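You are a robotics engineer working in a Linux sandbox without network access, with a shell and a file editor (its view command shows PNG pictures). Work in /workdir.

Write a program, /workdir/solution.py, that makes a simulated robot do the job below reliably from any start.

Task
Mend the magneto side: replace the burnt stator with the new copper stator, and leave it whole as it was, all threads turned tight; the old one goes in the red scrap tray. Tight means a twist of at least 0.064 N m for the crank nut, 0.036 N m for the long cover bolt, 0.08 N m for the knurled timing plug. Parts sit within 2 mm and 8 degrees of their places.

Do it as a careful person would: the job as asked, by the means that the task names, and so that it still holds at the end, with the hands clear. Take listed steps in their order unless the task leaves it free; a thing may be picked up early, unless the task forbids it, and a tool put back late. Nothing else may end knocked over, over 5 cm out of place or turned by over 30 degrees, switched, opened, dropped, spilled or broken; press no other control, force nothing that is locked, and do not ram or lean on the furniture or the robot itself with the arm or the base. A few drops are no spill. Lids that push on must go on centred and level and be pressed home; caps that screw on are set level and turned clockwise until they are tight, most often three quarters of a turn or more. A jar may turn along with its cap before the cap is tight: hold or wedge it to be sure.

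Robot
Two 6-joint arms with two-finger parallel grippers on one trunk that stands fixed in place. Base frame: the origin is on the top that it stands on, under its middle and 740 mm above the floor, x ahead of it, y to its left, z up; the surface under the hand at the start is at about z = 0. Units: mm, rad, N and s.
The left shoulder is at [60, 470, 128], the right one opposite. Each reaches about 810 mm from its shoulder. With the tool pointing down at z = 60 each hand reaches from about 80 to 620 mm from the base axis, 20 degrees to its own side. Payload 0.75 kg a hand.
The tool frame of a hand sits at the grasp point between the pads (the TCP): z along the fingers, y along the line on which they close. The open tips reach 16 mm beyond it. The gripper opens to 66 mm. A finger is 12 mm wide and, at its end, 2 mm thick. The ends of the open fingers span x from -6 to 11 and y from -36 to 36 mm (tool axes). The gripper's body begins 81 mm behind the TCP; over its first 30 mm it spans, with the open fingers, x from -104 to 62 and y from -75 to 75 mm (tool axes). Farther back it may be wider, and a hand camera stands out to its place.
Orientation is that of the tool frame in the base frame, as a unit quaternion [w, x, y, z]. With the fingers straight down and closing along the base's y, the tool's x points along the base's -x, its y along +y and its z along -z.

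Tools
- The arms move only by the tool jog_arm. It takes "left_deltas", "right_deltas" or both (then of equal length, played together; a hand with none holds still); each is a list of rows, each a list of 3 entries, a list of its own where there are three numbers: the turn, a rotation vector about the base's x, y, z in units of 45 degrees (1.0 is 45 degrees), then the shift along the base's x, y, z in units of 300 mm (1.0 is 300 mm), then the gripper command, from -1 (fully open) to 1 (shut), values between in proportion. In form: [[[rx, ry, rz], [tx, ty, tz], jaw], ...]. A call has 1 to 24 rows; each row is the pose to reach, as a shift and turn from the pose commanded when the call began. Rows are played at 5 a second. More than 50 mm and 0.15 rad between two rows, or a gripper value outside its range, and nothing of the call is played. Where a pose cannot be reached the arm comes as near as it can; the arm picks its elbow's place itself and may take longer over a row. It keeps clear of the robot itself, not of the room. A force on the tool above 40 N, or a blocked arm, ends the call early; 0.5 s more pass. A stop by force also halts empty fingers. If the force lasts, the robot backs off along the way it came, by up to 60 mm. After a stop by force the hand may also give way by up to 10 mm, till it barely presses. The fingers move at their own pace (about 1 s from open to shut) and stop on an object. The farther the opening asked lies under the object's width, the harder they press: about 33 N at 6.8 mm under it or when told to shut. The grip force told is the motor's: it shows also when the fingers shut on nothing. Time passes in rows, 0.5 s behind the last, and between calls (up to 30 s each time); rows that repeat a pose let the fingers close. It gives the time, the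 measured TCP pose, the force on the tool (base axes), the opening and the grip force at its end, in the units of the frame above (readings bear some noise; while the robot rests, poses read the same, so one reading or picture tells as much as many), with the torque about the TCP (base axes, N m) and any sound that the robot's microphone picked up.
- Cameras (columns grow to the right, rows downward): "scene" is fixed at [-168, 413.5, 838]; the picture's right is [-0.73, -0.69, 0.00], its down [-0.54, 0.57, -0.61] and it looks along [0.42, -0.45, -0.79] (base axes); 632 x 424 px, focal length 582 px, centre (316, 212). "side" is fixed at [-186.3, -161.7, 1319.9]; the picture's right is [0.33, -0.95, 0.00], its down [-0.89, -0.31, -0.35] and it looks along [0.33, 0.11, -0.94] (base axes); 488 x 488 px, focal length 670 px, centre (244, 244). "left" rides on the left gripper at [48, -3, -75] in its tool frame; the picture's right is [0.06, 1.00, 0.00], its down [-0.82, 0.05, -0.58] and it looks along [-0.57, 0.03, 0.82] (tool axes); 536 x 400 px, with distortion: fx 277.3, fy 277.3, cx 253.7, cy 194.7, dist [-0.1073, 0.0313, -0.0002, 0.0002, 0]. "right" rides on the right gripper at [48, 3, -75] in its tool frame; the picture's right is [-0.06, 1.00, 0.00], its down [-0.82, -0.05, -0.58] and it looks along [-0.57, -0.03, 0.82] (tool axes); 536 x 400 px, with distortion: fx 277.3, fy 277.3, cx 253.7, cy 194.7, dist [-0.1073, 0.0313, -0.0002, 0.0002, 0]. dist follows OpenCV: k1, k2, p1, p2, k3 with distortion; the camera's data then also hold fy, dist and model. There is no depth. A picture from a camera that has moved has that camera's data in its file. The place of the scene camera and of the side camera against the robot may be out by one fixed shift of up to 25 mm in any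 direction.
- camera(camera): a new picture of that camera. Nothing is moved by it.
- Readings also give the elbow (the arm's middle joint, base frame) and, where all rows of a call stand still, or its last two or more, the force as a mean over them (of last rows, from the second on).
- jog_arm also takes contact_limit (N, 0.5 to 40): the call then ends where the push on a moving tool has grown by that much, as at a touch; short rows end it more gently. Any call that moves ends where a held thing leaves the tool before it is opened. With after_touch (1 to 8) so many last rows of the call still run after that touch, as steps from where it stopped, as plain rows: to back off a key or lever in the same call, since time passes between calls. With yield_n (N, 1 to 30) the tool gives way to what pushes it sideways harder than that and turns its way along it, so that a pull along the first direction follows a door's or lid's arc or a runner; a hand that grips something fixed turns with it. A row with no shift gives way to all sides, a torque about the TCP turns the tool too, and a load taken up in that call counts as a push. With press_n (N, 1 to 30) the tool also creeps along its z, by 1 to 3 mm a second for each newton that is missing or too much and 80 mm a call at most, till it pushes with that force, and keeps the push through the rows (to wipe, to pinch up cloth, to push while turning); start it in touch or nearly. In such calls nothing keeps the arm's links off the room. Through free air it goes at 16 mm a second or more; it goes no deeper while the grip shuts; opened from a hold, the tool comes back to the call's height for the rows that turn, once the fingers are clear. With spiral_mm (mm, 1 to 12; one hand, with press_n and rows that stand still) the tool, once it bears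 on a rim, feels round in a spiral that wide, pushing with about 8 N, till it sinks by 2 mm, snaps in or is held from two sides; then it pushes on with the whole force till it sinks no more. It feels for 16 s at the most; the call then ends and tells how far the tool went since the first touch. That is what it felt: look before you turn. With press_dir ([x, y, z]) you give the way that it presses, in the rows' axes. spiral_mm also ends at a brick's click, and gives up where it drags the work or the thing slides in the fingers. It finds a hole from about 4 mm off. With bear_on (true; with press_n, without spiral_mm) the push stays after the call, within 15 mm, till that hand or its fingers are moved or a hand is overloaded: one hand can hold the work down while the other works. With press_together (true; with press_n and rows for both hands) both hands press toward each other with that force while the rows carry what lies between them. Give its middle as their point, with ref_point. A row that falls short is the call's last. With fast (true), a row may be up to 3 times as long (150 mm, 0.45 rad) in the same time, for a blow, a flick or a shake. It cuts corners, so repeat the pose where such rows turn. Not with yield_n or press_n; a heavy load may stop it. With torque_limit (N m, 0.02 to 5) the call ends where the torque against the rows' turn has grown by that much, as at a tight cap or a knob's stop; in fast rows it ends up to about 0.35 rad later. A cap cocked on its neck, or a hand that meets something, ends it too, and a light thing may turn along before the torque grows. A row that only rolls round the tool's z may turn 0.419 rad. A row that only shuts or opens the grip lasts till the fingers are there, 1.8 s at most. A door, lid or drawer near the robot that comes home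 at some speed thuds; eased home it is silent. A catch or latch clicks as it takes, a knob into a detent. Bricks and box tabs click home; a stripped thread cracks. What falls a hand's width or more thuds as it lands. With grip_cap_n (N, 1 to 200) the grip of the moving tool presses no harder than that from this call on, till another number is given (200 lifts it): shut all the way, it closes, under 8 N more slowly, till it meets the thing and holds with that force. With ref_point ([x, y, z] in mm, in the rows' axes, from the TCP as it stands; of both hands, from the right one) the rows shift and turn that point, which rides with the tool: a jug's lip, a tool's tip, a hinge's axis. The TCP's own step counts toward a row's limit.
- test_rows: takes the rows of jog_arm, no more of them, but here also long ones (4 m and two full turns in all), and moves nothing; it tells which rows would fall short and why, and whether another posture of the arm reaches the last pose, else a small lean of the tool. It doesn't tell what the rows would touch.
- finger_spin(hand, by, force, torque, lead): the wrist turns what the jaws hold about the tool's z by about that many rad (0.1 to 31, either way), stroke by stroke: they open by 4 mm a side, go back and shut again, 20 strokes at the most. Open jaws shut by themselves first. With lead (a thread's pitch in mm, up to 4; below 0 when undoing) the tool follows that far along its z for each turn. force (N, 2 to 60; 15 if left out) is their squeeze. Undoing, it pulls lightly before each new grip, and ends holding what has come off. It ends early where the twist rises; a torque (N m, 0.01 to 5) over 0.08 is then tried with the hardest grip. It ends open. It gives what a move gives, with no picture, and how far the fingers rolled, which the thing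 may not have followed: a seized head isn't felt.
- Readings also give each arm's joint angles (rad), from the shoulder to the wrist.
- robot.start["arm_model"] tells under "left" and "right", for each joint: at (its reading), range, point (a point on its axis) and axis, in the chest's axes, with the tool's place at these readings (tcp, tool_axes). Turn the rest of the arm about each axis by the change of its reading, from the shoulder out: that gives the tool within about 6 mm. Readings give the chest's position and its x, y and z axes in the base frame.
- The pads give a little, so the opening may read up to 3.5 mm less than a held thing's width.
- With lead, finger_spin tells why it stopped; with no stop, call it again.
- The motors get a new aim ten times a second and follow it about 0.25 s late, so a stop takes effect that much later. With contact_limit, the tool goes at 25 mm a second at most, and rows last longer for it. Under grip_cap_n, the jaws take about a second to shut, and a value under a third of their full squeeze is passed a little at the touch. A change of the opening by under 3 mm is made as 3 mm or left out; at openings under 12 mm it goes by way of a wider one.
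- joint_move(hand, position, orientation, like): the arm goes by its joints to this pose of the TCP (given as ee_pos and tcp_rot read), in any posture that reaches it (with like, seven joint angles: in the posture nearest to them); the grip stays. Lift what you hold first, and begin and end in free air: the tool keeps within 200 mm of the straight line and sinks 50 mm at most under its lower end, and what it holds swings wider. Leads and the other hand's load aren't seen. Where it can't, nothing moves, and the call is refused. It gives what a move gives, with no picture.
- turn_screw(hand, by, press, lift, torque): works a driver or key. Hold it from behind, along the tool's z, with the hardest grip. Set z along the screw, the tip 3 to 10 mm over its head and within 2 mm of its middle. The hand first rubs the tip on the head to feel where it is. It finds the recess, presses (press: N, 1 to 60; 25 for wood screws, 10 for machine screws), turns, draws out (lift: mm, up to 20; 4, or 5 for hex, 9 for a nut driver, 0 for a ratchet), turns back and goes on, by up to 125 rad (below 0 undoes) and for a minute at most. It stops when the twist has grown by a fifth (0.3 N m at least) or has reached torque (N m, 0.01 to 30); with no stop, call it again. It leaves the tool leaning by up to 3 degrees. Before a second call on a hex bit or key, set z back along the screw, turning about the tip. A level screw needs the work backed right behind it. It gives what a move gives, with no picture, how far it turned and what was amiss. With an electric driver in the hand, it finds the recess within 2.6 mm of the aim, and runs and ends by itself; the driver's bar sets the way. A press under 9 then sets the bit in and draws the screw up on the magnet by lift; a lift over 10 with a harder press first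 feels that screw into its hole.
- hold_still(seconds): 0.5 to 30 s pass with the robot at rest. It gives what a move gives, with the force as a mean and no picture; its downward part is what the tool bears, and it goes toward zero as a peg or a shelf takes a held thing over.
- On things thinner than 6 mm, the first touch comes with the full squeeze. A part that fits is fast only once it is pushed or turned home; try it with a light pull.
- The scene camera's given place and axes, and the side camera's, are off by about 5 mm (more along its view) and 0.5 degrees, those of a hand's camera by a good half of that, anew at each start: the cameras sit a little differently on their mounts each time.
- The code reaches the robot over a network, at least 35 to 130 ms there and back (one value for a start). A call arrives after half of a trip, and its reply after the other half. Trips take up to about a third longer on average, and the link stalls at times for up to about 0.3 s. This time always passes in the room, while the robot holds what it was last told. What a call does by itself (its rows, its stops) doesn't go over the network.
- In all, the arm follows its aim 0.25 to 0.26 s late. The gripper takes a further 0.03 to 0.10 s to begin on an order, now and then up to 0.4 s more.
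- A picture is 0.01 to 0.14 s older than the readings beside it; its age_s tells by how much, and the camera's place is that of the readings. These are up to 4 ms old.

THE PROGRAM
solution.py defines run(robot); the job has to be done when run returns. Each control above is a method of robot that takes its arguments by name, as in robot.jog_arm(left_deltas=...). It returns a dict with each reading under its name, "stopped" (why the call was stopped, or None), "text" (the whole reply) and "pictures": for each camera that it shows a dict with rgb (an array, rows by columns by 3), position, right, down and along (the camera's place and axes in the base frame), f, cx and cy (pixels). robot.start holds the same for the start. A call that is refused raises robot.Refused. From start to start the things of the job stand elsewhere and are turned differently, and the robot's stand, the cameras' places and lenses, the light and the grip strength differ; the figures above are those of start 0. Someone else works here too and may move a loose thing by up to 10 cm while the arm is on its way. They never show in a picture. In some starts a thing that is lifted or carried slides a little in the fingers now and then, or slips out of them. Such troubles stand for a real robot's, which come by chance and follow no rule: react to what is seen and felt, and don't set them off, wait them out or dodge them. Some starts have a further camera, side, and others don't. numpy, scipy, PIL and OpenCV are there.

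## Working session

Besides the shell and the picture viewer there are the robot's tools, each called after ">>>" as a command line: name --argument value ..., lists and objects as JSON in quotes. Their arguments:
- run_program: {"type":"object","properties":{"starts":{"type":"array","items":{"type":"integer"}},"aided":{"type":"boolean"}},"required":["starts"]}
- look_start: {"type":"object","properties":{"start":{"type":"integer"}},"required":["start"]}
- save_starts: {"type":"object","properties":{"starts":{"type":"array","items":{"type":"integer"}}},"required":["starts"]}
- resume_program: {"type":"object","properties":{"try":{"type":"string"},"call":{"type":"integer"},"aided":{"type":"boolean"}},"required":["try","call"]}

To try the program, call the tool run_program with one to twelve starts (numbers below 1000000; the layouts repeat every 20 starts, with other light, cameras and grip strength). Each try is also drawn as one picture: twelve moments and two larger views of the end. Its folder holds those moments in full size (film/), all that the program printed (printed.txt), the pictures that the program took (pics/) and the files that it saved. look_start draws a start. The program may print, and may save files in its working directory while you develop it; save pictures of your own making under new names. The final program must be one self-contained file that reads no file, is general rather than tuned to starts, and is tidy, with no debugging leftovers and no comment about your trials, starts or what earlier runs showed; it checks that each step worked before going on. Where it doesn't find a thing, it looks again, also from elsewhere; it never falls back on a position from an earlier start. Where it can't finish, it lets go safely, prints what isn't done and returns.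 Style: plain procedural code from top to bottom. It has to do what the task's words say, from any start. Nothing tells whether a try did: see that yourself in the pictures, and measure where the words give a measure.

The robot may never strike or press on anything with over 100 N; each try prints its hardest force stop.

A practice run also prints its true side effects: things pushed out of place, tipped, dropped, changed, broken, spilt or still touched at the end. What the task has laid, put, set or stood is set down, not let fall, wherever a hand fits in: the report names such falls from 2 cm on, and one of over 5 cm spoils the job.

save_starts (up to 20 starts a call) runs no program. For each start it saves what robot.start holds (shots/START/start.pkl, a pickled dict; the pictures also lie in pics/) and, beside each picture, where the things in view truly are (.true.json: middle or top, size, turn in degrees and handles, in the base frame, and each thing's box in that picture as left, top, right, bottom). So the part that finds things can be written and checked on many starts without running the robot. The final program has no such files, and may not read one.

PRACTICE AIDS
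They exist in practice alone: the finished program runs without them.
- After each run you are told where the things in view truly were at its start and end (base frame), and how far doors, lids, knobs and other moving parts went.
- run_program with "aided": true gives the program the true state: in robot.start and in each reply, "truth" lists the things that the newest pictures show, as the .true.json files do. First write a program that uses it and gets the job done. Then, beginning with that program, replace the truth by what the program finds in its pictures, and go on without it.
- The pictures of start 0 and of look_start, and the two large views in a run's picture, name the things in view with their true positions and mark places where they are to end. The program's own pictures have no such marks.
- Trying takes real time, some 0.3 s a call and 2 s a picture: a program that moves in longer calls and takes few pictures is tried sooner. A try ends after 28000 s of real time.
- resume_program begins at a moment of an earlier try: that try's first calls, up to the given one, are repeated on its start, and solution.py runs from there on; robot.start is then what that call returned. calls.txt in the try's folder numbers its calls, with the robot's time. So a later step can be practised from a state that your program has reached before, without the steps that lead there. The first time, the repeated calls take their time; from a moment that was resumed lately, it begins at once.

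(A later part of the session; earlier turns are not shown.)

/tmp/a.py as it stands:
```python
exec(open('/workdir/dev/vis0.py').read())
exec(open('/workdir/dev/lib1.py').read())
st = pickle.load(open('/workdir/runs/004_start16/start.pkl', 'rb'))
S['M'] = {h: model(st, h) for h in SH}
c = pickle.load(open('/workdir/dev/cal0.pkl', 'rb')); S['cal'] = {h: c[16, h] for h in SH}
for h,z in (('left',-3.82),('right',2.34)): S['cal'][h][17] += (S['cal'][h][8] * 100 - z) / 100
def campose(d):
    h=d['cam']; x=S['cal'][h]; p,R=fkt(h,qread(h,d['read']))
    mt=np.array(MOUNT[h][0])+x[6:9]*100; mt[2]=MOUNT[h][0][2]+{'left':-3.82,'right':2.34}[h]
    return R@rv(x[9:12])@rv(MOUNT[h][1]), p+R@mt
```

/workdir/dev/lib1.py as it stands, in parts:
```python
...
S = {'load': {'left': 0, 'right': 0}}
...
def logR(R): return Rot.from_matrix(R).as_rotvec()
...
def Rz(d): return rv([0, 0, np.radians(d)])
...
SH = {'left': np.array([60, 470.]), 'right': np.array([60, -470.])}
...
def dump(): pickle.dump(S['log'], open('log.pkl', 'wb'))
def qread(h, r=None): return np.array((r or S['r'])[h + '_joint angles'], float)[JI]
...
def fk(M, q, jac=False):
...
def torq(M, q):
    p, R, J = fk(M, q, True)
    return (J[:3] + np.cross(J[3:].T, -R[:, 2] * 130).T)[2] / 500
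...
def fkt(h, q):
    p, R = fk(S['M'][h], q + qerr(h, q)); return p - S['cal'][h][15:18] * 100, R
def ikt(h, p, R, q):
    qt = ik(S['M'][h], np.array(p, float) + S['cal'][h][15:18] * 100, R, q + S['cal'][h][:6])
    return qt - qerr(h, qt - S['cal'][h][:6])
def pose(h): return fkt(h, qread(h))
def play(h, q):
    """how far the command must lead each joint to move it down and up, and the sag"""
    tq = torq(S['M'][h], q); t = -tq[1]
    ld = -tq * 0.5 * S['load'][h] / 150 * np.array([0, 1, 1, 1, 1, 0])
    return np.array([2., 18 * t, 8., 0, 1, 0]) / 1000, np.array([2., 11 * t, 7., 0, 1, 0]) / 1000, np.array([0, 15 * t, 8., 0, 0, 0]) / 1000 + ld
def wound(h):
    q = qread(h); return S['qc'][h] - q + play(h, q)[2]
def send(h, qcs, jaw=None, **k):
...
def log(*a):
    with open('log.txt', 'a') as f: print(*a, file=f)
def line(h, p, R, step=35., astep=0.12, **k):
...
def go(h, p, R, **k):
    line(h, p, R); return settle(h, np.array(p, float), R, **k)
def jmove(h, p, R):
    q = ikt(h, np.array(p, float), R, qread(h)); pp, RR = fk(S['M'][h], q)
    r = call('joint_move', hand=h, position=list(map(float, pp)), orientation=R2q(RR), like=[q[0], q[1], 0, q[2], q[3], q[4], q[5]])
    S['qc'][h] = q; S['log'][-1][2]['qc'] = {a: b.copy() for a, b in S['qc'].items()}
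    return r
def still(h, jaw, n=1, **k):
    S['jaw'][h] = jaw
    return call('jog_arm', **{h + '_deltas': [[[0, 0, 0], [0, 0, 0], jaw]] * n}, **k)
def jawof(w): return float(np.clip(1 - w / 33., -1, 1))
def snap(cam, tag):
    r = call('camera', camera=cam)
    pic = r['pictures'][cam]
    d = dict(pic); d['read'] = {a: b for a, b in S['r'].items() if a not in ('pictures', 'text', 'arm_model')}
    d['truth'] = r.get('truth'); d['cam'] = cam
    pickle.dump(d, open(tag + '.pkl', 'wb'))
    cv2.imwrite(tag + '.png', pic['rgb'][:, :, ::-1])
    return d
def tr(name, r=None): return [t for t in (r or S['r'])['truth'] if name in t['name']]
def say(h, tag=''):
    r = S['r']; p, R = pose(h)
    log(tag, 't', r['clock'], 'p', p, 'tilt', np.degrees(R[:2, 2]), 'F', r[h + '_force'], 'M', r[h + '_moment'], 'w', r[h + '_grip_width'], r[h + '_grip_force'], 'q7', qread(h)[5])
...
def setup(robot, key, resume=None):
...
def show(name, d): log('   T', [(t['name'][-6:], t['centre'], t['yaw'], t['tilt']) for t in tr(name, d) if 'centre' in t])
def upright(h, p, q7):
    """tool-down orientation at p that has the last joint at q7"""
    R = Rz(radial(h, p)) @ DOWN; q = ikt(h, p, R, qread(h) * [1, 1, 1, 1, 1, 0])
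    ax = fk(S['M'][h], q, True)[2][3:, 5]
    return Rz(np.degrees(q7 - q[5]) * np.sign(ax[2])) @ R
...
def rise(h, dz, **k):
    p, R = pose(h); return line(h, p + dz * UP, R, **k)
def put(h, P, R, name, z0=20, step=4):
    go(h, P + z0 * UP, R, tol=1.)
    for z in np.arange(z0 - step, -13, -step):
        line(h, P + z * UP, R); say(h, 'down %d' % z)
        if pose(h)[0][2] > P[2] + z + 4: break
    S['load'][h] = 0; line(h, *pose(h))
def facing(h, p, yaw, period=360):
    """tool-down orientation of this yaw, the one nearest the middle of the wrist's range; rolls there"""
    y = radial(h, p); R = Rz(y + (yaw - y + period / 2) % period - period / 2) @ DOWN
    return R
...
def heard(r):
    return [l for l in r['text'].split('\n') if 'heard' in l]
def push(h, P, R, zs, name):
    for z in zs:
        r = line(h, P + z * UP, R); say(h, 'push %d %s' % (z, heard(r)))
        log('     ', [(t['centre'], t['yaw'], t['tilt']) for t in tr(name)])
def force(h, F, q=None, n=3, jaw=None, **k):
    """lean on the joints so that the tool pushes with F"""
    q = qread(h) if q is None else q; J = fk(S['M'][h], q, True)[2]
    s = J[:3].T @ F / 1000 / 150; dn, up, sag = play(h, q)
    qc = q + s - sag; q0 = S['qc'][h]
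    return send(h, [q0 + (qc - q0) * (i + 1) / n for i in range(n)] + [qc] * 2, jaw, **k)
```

View /tmp/m.png

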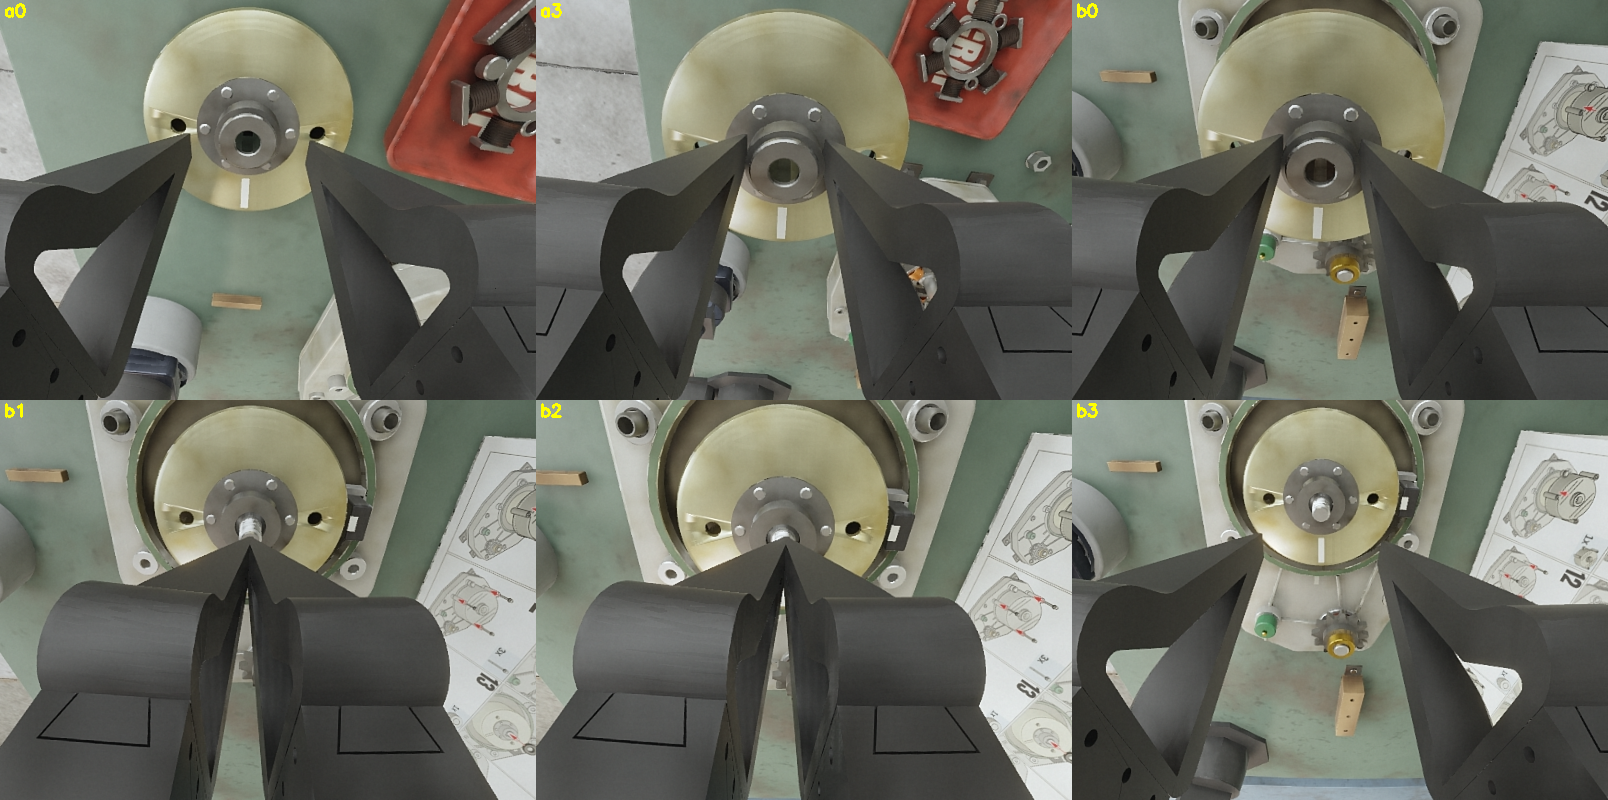

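```bash
cd /workdir && cat > /tmp/b.py <<'E'
exec(open('/tmp/a.py').read())
L=pickle.load(open('runs/025_start16/log.pkl','rb'))
np.set_printoptions(precision=2)
rows={'left':[],'right':[]}
for i,(n,k,r) in enumerate(L):
    if 'qc' not in r or r.get('stopped'): continue
    for h in SH:
        if h+'_deltas' not in k: continue
        q=qread(h,r); p,R,J=fk(S['M'][h],q,True)
        tau=-(J[:3].T@np.array(r[h+'_force'])/1000+J[3:].T@np.array(r[h+'_moment']))
        rows[h].append(np.r_[i,r['qc'][h]-q,tau,torq(S['M'][h],q)])
for h in SH:
    A=np.array(rows[h]); print(h,len(A))
    for j in range(6):
        X=np.c_[A[:,7+j],A[:,13+j],np.ones(len(A))]; y=A[:,1+j]*1000
        w=np.ones(len(y))
        for it in range(6):
            c=np.linalg.lstsq(X*w[:,None],y*w,rcond=None)[0]; e=y-X@c; w=1/np.sqrt(1+(e/4)**2)
        print(j,'Kp',round(1000/c[0]),'grav',c[1:], 'res',np.median(abs(e))*1.48,'tau rng',np.percentile(A[:,7+j],[2,50,98]))
A=np.array(rows['left'])
import subprocess
W=500;im=np.full((2*W,3*W,3),255,np.uint8)
for j in range(6):
    x=A[:,7+j];y=A[:,1+j]*1000;sx=W/2/np.abs(x).max();sy=W/2/60
    ox,oy=(j%3)*W+W//2,(j//3)*W+W//2
    cv2.line(im,(ox-W//2,oy),(ox+W//2,oy),(200,200,200));cv2.line(im,(ox,oy-W//2),(ox,oy+W//2),(200,200,200))
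    cv2.putText(im,'j%d xmax %.2f y60'%(j,np.abs(x).max()),(ox-W//2+5,oy-W//2+20),0,.6,(0,0,0))
    for a,b,i in zip(x,y,A[:,0]): cv2.circle(im,(int(ox+a*sx),int(oy-np.clip(b,-59,59)*sy)),2,(255-int(i/3),0,int(i/3)),-1)
cv2.imwrite('/tmp/m.png',im)
E
python /tmp/b.py
```

```text
left 403
0 Kp 3342 grav [0.   0.18] res 0.7354017382403092 tau rng [-0.48  0.01  0.55]
1 Kp 432 grav [17.83  2.28] res 6.415634351154425 tau rng [-4.01 -0.19  4.17]
2 Kp 833 grav [34.93 12.7 ] res 3.914898269155712 tau rng [-4.63 -0.29  4.39]
3 Kp -1514 grav [-1202.64    -2.74] res 1.0205444042301928 tau rng [-0.24 -0.    0.26]
4 Kp 9486 grav [-347.79   -0.87] res 3.201339871003579 tau rng [-2.94 -0.08  2.82]
5 Kp 40 grav [-154303.55      -0.02] res 2.6582782944736207 tau rng [-0.07  0.    0.06]
right 71
0 Kp 1060 grav [0.   0.72] res 1.8003152440246677 tau rng [-0.78 -0.03  0.79]
1 Kp 337 grav [ 2.48 -5.73] res 6.27944033711654 tau rng [-4.29  0.17 16.72]
2 Kp 462 grav [56.68 21.36] res 5.7706291314899945 tau rng [-6.13  0.53  9.6 ]
3 Kp 673 grav [17.    1.05] res 1.5222368703361895 tau rng [-0.28  0.03  0.39]
4 Kp 1770 grav [-369.85    3.65] res 4.264282978516956 tau rng [-5.02  0.08  4.47]
5 Kp 18 grav [-192691.47      -0.58] res 3.895813220900202 tau rng [-0.06  0.01  0.13]
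```

View /tmp/m.png

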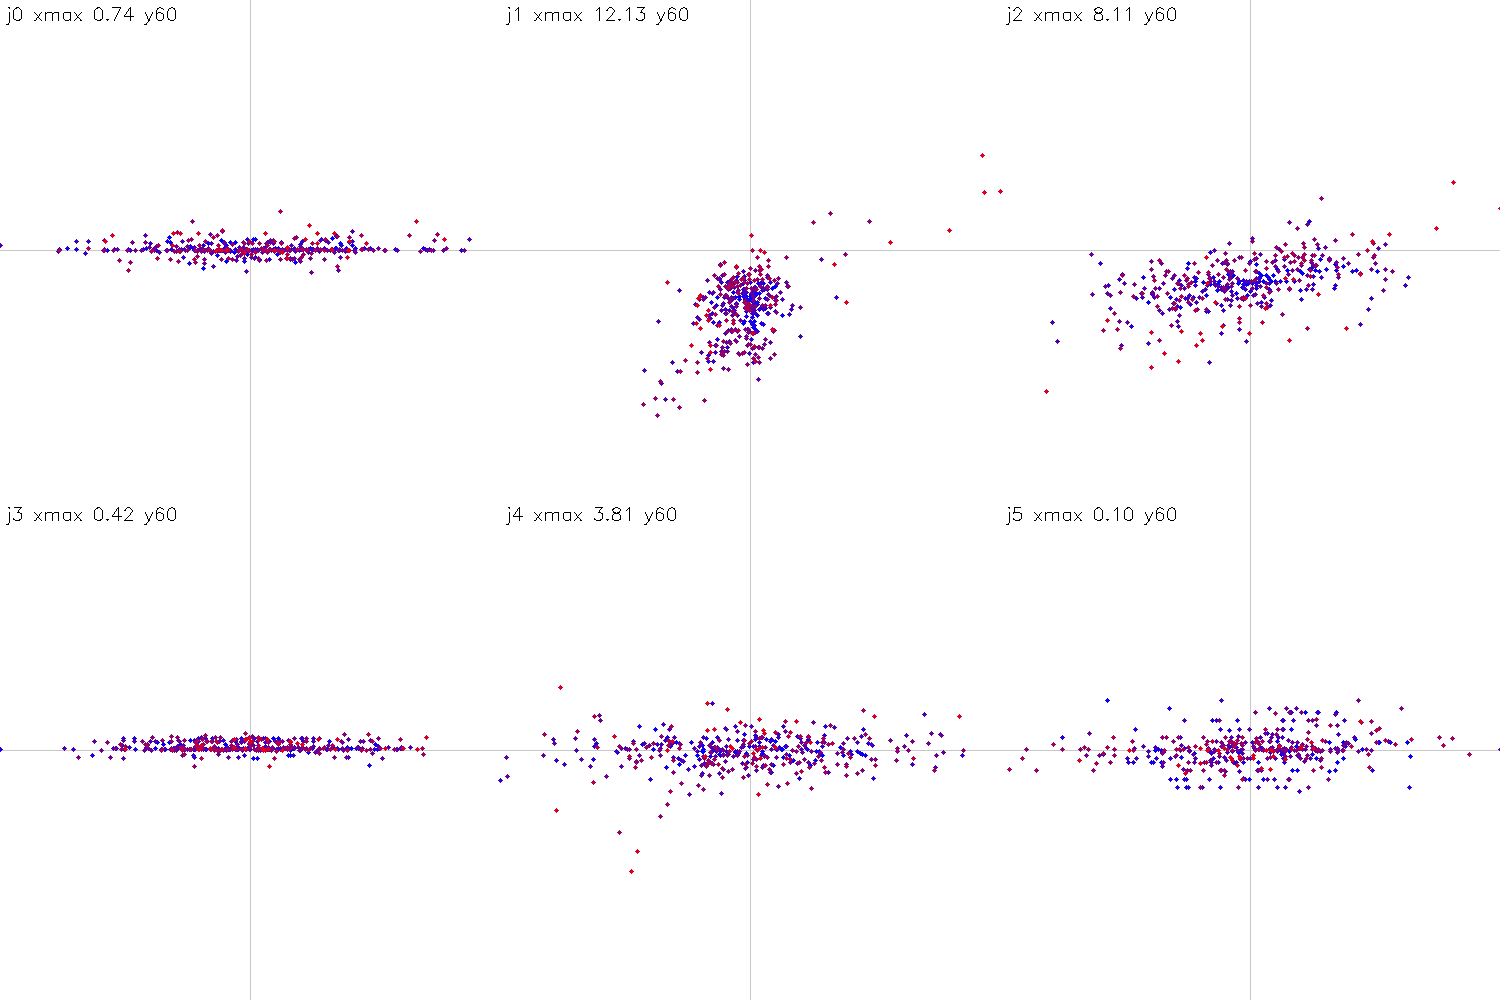

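```bash
cd /workdir && cat > /tmp/b.py <<'E'
exec(open('/tmp/a.py').read())
L=pickle.load(open('runs/025_start16/log.pkl','rb'))
np.set_printoptions(precision=1)
h='left'; q0=None
for i in range(648,667):
    n,k,r=L[i]
    if 'left_ee_pos' not in r: continue
    q=qread(h,r); p,R=fkt(h,q); q0=q if q0 is None else q0
    if i==652: q0=q
    print(i+1,r['clock'],p,np.degrees(R[:2,2]),np.round((q-q0)*1000),np.round((r['qc'][h]-q0)*1000) if 'qc' in r else '',r['left_force'],r['left_moment'])
E
python /tmp/b.py
```

```text
649 970.3 [ 70.1 229.5  46.5] [ 0.1 -0.1] [0. 0. 0. 0. 0. 0.]  [0.4, -0.9, 0.2] [0.04, 0.35, 0.05]
651 972.5 [ 70.1 230.6 168.4] [ 0.2 -0.1] [   0. -197. -272.    0.  469.    0.] [  -2. -208. -300.    3.  476.   -4.] [1.2, 0.7, -11.2] [-0.31, -0.12, -0.01]
653 975.1 [247.9  62.5 169.6] [ 0.2 -0.4] [0. 0. 0. 0. 0. 0.] [  7.  -8. -34.   0.  15.  -4.] [-5.6, 14.9, -11.1] [-0.24, -0.27, 0.0]
654 976.3 [246.7  61.8 160.8] [ 0.1 -0.2] [  3.   7.  19.   0. -21.  -2.] [  9.  -5.   2.  -0. -18.  -4.] [-4.6, 11.1, -7.2] [-0.32, -0.15, 0.0]
655 977.8 [247.1  61.1 160.8] [ 0.2 -0.4] [  3.   7.  19.   0. -25.  -2.] [  7. -10.   1.   0. -21.  -0.] [0.1, -2.3, -3.9] [0.17, 0.11, -0.02]
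656 979.3 [247.1  61.1 159. ] [ 0.2 -0.4] [  3.   7.  25.   0. -32.   0.] [  7. -11.   5.   0. -25.   1.] [1.2, -3.7, -2.9] [0.05, 0.02, -0.01]
657 980.7 [246.3  60.7 159. ] [ 0.2 -0.4] [  5.   7.  25.   0. -32.   0.] [  7.  -9.   3.   0. -25.   1.] [1.0, 1.0, -4.7] [0.01, 0.02, -0.02]
658 982.2 [246.3  60.7 159. ] [ 0.2 -0.4] [  5.   7.  25.   0. -32.   0.] [  7.  -8.   2.   0. -22.   0.] [-0.3, 1.5, -4.5] [0.01, 0.03, 0.01]
659 983.6 [245.   61.4 158.4] [-0.   0.1] [  7.  11.  21.   0. -21.   1.] [  8.  -7.   1.   1. -19.  -0.] [-2.8, 5.0, -6.1] [0.08, -0.09, 0.0]
660 985.1 [244.8  61.7 158.4] [-0.1  0.3] [  7.  11.  21.   0. -19.   1.] [ 9. -2. -4.  0. -8.  1.] [-1.1, 4.5, -6.6] [-0.2, -0.23, -0.03]
661 986.6 [244.7  61.9 157.4] [-0.3  0.8] [ 7. 18. 14.  0. -9.  1.] [ 9. -1. -6.  0. -4.  1.] [-1.9, 1.8, -5.3] [0.13, -0.12, 0.02]
662 988.0 [244.9  62.5 158.3] [-0.2  0.8] [ 7. 16. 14. -2. -7.  1.] [  7. -13.  -5.   1.   1.  -0.] [7.5, -16.1, -2.3] [0.29, 0.22, 0.0]
663 989.5 [244.7  62.9 157.7] [-0.2  0.9] [ 7. 16. 16. -2. -7.  1.] [ 9. -7. -6. -0.  1. -1.] [4.6, -9.1, -3.3] [0.12, 0.08, -0.01]
664 991.0 [243.9  62.5 158.3] [-0.2  0.9] [ 9. 16. 14. -2. -5.  1.] [ 9. -7. -6.  0. -0. -2.] [0.9, -0.8, -6.2] [0.02, 0.01, 0.02]
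666 993.0 [244.5  60.3 140.1] [ 0.1 -0.2] [  9.  18.  72.   0. -86.   1.] [  9.  -5.  58.  -0. -86.   1.] [-1.5, 2.6, -1.3] [-0.17, 0.0, -0.02]
```

```bash
cd /workdir && cat >> dev/lib1.py <<'E'
BIAS = {'left': np.zeros(6), 'right': np.zeros(6)}
WRIST = np.array([0, 0, 0, 1., 1, 1])
def settle(h, p, R, n=12, tol=0.7, ztol=None, verbose=False, atol=0.75):
    ztol = ztol or 1.4 * tol; more = np.zeros(6); last = np.zeros(6)
    for i in range(n + 1):
        q = qread(h); p0, R0 = fkt(h, q); e = p - p0; w = logR(R @ R0.T); a = np.degrees(np.linalg.norm(w))
        s = wound(h); d = ikt(h, p, R, q) - q
        if verbose: log('   ', i, e, round(a, 2), np.round(d * 1000), np.round(s * 1000), np.round(BIAS[h][3:] * 1000))
        if i == n or np.linalg.norm(e[:2]) < tol and abs(e[2]) < ztol and a < atol: break
        J = fk(S['M'][h], q, True)[2]; A = np.vstack([J[:2], 70 * J[3:]]); b = np.r_[e[:2], 70 * w]
        mv = np.array([abs(d[0]) > 0.0015, 0, 0, 0, 0, 0], bool)
        trim = np.linalg.lstsq(A[:, 3:], b - A @ (d * mv), rcond=None)[0]
        rest = np.r_[e, w] - J @ (d * mv) - J[:, 3:] @ trim
        if abs(rest[2]) > 0.9 * ztol or np.degrees(np.linalg.norm(rest[3:])) > 0.65 * atol:
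            mv[1:3] = np.abs(d[1:3]) > 0.001; trim = d[3:]
        dn, up, sag = play(h, q)
        more = np.where(mv & (d * last > 0), more + 0.002 * (np.abs(d) > 0.6 * np.abs(last)), 0); last = d * mv
        lead = mv * (0.6 * d + np.sign(d) * (np.maximum(np.where(d > 0, up, dn) - np.array([.0005, .003, .003, 0, 0, 0]), 0) + more * [.5, 1, 1, 0, 0, 0]))
        base = q + np.r_[0, 0, 0, trim] - sag + BIAS[h]
        send(h, [base + lead] * 2 + [base + 0.6 * d * mv + (lead - 0.6 * d * mv) * 0.4] * 2)
        BIAS[h] += 0.25 * WRIST * np.clip(q + np.r_[0, 0, 0, trim] - qread(h), -.008, .008)
    S['its'] = i; S.setdefault('stat', []).append((i, np.linalg.norm(e[:2]), e[2], a))
    return e
E
cat > /tmp/p.py <<'E'
def pinch(h, G, R, name, w=36):
    line(h, G + 40 * UP, R, jaw=jawof(w)); go(h, G + 10 * UP, R, tol=1); go(h, G, R, ztol=0.6); say(h, 'at'); snap(h, name[-4:] + '%d' % len(S['log']))
    still(h, 1., 1, grip_cap_n=200); say(h, 'shut'); show(name, S['r'])
def run(robot):
    setup(robot, 16, ('024_start16', 640)); E = np.array([245, 60, 0.]); h = 'right'
    p, R = pose(h); line(h, np.array([235, 20, 150.]), R); P = np.array([200, -200, 200.]); line(h, P, R); jmove(h, P + [0, -50, 50], upright(h, P, 0))
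    h = 'left'; N = np.array([70, 229, 0.])
    R = facing(h, N, -56); G = N - 3.2 * R[:, 0]; line(h, G + 150 * UP, R)
    pinch(h, G + 54.6 * UP, R, 'washer'); rise(h, 30); snap(h, 'w1'); show('washer', S['r']); say(h)
    W = np.array([100, 130, 0.]) - 3.2 * R[:, 0]; line(h, W + 85 * UP, R); put(h, W + 16.6 * UP, R, 'washer', 12)
    still(h, jawof(36)); rise(h, 40); snap(h, 'w2'); show('washer', S['r']); rise(h, 50); line(h, G + 106 * UP, R)
    pinch(h, G + 44.8 * UP, R, 'flyw', 44); S['load'][h] = 3; log(len(S['log']))
    line(h, G + 165 * UP, R); d = snap(h, 'a3'); show('flyw', d); say(h)
    yaw = tr('flyw', d)[0]['yaw']; R = Rz(-90 - yaw) @ R; G = E - 3.2 * R[:, 0]
    line(h, G + 165 * UP, R); go(h, G + 152 * UP, R, verbose=True, ztol=2); d = snap(h, 'b0'); show('flyw', d); say(h)
    for z in (144, 136, 128, 122, 117, 112, 107, 102, 98, 94):
        push(h, G, R, (z,), 'flyw')
        if S['r']['stopped']: break
    d = snap(h, 'b2'); log(len(S['log']))
    S['load'][h] = 0; q = qread(h)
    for F in (5, 8, 11):
        r = force(h, -F * UP, q); say(h, 'F %d %s' % (F, heard(r))); show('flyw', r)
    force(h, 0 * UP); r = still(h, jawof(44)); log(heard(r)); rise(h, 60); d = snap(h, 'b3'); show('flyw', d); show('washer', d)
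    log(len(S['log'])); log(np.array(S['stat']))
    dump()
E
cat dev/lib1.py /tmp/p.py > solution.py
```

```text
(no output)
```

>>> resume_program --try "024_start16" --call 640 --aided true

```text
start 16: the program ran to its end; ended at 1042 s after 66 calls; force stops 0; side effects: none; picture: runs/026_start16/film.png
truly, at the start (base frame, mm): small sprocket middle [270.0, -72.0, 69.0], turned -90.0 degrees; domed magneto cover middle [244.0, 69.0, 94.0], turned -90.0 degrees; neutral switch middle [200.0, -65.0, 64.0], turned -90.0 degrees; copper stator middle [61.0, -233.0, 8.0], turned 158.0 degrees; sprocket collar middle [270.0, -72.0, 81.0], turned -90.0 degrees; long cover bolt middle [316.0, 22.0, 88.0], turned -90.0 degrees; long cover bolt middle [242.0, 140.0, 88.0], turned -90.0 degrees; long cover bolt middle [177.0, 18.0, 88.0], turned -90.0 degrees; knurled timing plug middle [245.0, 60.0, 130.0], turned -90.0 degrees; mag scrap top [210.0, 274.0, 4.0], turned -95.0 degrees; red scrap tray middle [210.0, 274.0, 11.0], turned -95.0 degrees; leaflet middle [513.0, -98.0, 133.0], turned -88.0 degrees
truly, at the end (base frame, mm): small flywheel middle [245.0, 60.0, 75.0], turned -90.0 degrees; thick washer middle [99.0, 133.0, 2.0], turned -78.0 degrees; small sprocket middle [270.0, -72.0, 69.0], turned -90.0 degrees; hollow dowel middle [309.0, 110.0, 60.0], turned -87.0 degrees; domed magneto cover middle [410.0, 317.0, 34.0], turned -90.0 degrees; neutral switch middle [200.0, -65.0, 64.0], turned -90.0 degrees; copper stator middle [245.0, 60.0, 66.0], turned -91.0 degrees; pick-up coil middle [303.0, 60.0, 64.0], turned -90.0 degrees; sprocket collar middle [270.0, -72.0, 81.0], turned -90.0 degrees; crank nut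 middle [342.0, 188.0, 6.0], turned -17.0 degrees; long cover bolt middle [481.0, 271.0, 37.0], turned 92.0 degrees; long cover bolt middle [408.0, 388.0, 37.0], turned -27.0 degrees; long cover bolt middle [343.0, 266.0, 37.0], turned 67.0 degrees; knurled timing plug middle [411.0, 309.0, 70.0], turned -90.0 degrees; burnt stator middle [209.0, 273.0, 12.0], turned -90.0 degrees; mag scrap top [210.0, 274.0, 4.0], turned -95.0 degrees
```

```bash
cd /workdir && cat runs/026_start16/log.txt | cut -c1-200; ls runs/026_start16/*.png | tr '\n' ' '
```

```text
at t 971.4 p [ 71.58 226.69  55.19] tilt [ 0.08 -0.31] F [1.2, -3.3, 3.8] M [0.32, 0.03, 0.0] w 36.0 0.0 q7 0.572
shut t 972.8 p [ 71.42 226.28  55.19] tilt [ 0.18 -0.42] F [0.8, 1.9, 5.6] M [0.05, 0.13, 0.05] w 22.1 32.9 q7 0.574
   T [('washer', [69.0, 232.0, 40.0], -78.0, 0)]
   T [('washer', [70.0, 232.0, 71.0], -78.0, 0)]
 t 974.1 p [ 72.47 226.85  86.14] tilt [-0.   -0.59] F [-0.4, -4.3, -3.4] M [0.19, 0.07, 0.04] w 22.1 32.8 q7 0.564
down 8 t 980.1 p [102.67 126.03  25.54] tilt [ 0.12 -0.45] F [0.4, 0.6, 1.3] M [-0.1, -0.04, 0.0] w 22.1 32.7 q7 0.489
down 4 t 981.4 p [102.49 127.57  20.43] tilt [ 0.08 -0.11] F [0.1, -1.0, 1.9] M [0.21, 0.02, 0.0] w 22.1 33.1 q7 0.489
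down 0 t 982.6 p [102.45 127.88  16.62] tilt [ 0.08 -0.17] F [0.2, -2.6, 4.6] M [0.26, 0.09, -0.01] w 22.1 33.0 q7 0.49
down -4 t 983.9 p [102.52 127.29  16.62] tilt [ 0.1  -0.34] F [-1.2, 5.6, 12.9] M [0.12, 0.0, 0.02] w 22.1 32.8 q7 0.49
   T [('washer', [99.0, 133.0, 2.0], -78.0, 0)]
at t 1010.7 p [ 71.53 226.19  45.  ] tilt [-0.01 -0.2 ] F [-0.6, -0.8, -0.3] M [-0.3, -0.09, -0.13] w 44.1 0.1 q7 0.565
shut t 1012.1 p [ 71.53 226.19  45.  ] tilt [-0.01 -0.2 ] F [-0.1, -7.0, 0.7] M [0.32, 0.01, 0.08] w 28.6 33.4 q7 0.565
   T [('ywheel', [70.0, 230.0, 19.0], -86.0, 0)]
682
   T [('ywheel', [69.0, 229.0, 138.0], -86.0, 0)]
 t 1014.0 p [ 70.66 225.69 164.61] tilt [ 0.08 -0.18] F [1.2, -4.1, -10.0] M [-0.26, 0.11, 0.02] w 28.6 33.0 q7 0.569
    0 [-0.35 -0.75 -1.  ] 0.28 [ 0.  5. -4.  3.  3.  1.] [ 1. 10. -1.  3.  2.  1.] [ 1.  1. -3.]
    1 [-0.07 -0.4  -1.  ] 0.27 [ 0.  5. -4.  1.  4.  1.] [ 0.  0.  0.  2.  0. -2.] [ 2.  1. -2.]
   T [('ywheel', [245.0, 61.0, 127.0], -90.0, 0)]
 t 1019.4 p [246.67  57.63 153.  ] tilt [ 0.16 -0.21] F [1.3, -3.8, -2.9] M [0.24, 0.17, 0.03] w 28.6 33.0 q7 0.117
push 144 [] t 1020.8 p [246.77  57.4  145.98] tilt [ 0.14 -0.16] F [-3.7, 7.5, -5.0] M [-0.31, -0.09, 0.04] w 28.6 33.1 q7 0.115
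      [([245.0, 61.0, 120.0], -90.0, 0)]
push 136 [] t 1022.0 p [246.28  58.51 137.37] tilt [ 0.09 -0.06] F [-3.7, 7.8, -5.3] M [-0.38, -0.11, -0.01] w 28.6 32.8 q7 0.115
      [([245.0, 62.0, 111.0], -90.0, 0)]
push 128 [] t 1023.3 p [246.1   58.91 130.41] tilt [ 0.09 -0.06] F [-3.5, 8.6, -5.3] M [-0.35, -0.16, -0.03] w 28.6 32.8 q7 0.115
      [([244.0, 62.0, 104.0], -90.0, 0)]
push 122 [] t 1024.5 p [246.81  57.32 124.5 ] tilt [ 0.3  -0.53] F [-2.5, 9.6, -7.0] M [-0.45, -0.16, -0.05] w 28.5 32.8 q7 0.115
      [([245.0, 61.0, 98.0], -90.0, 1)]
push 117 [] t 1025.8 p [246.98  57.87 118.7 ] tilt [ 0.26 -0.17] F [-2.6, 4.3, -6.2] M [-0.4, -0.21, -0.01] w 28.5 32.9 q7 0.115
      [([245.0, 61.0, 93.0], -90.0, 1)]
push 112 [] t 1027.0 p [246.96  57.93 114.71] tilt [ 0.26 -0.17] F [-3.1, 8.6, -5.8] M [-0.35, -0.2, -0.05] w 28.5 33.4 q7 0.117
      [([245.0, 61.0, 89.0], -90.0, 1)]
push 107 [] t 1028.3 p [247.12  57.57 110.  ] tilt [ 0.31 -0.28] F [-2.0, 6.6, -3.7] M [-0.18, -0.06, -0.05] w 28.5 33.2 q7 0.117
      [([245.0, 61.0, 84.0], -90.0, 1)]
push 102 [] t 1029.5 p [247.11  57.57 105.17] tilt [ 0.35 -0.38] F [0.7, 1.5, -3.0] M [0.02, 0.0, -0.01] w 28.5 32.7 q7 0.117
      [([245.0, 61.0, 79.0], -90.0, 1)]
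push 98 [] t 1030.8 p [246.81  57.29 101.34] tilt [ 0.25 -0.43] F [0.6, -1.1, 0.2] M [0.06, 0.09, 0.02] w 28.5 33.1 q7 0.117
      [([245.0, 60.0, 75.0], -90.0, 1)]
push 94 [] t 1032.0 p [247.24  57.27 101.43] tilt [ 0.51 -0.75] F [1.9, -3.8, 5.4] M [0.26, 0.11, 0.04] w 28.5 33.4 q7 0.115
      [([245.0, 60.0, 75.0], -90.0, 0)]
699
F 5 [] t 1033.8 p [247.26  57.22 101.36] tilt [ 0.63 -1.01] F [5.8, -10.8, 12.3] M [0.42, 0.21, 0.02] w 28.5 33.4 q7 0.115
   T [('ywheel', [245.0, 60.0, 75.0], -90.0, 0)]
F 8 [] t 1035.5 p [247.26  57.22 101.36] tilt [ 0.63 -1.01] F [1.1, -3.6, 14.3] M [0.24, 0.14, 0.01] w 28.5 33.7 q7 0.115
   T [('ywheel', [245.0, 60.0, 75.0], -90.0, 0)]
F 11 [] t 1037.2 p [247.23  57.3  101.08] tilt [ 0.63 -1.01] F [-1.0, 0.0, 16.1] M [-0.22, -0.05, 0.02] w 28.5 33.5 q7 0.115
   T [('ywheel', [245.0, 60.0, 75.0], -90.0, 0)]
[]
   T [('ywheel', [245.0, 60.0, 75.0], -90.0, 0)]
   T [('washer', [99.0, 133.0, 2.0], -78.0, 0)]
706
[[ 2.    0.65 -0.86  0.51]
 [ 0.    0.4  -0.59  0.38]
 [ 1.    0.72 -0.39  0.37]
 [ 4.    0.8  -1.12  0.38]
 [ 7.    0.3  -0.2   0.21]
 [ 1.    0.41 -1.    0.27]]
runs/026_start16/a3.png runs/026_start16/b0.png runs/026_start16/b2.png runs/026_start16/b3.png runs/026_start16/film.png runs/026_start16/flyw680.png runs/026_start16/sher649.png runs/026_start16/w1.png runs/026_start16/w2.png 
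```

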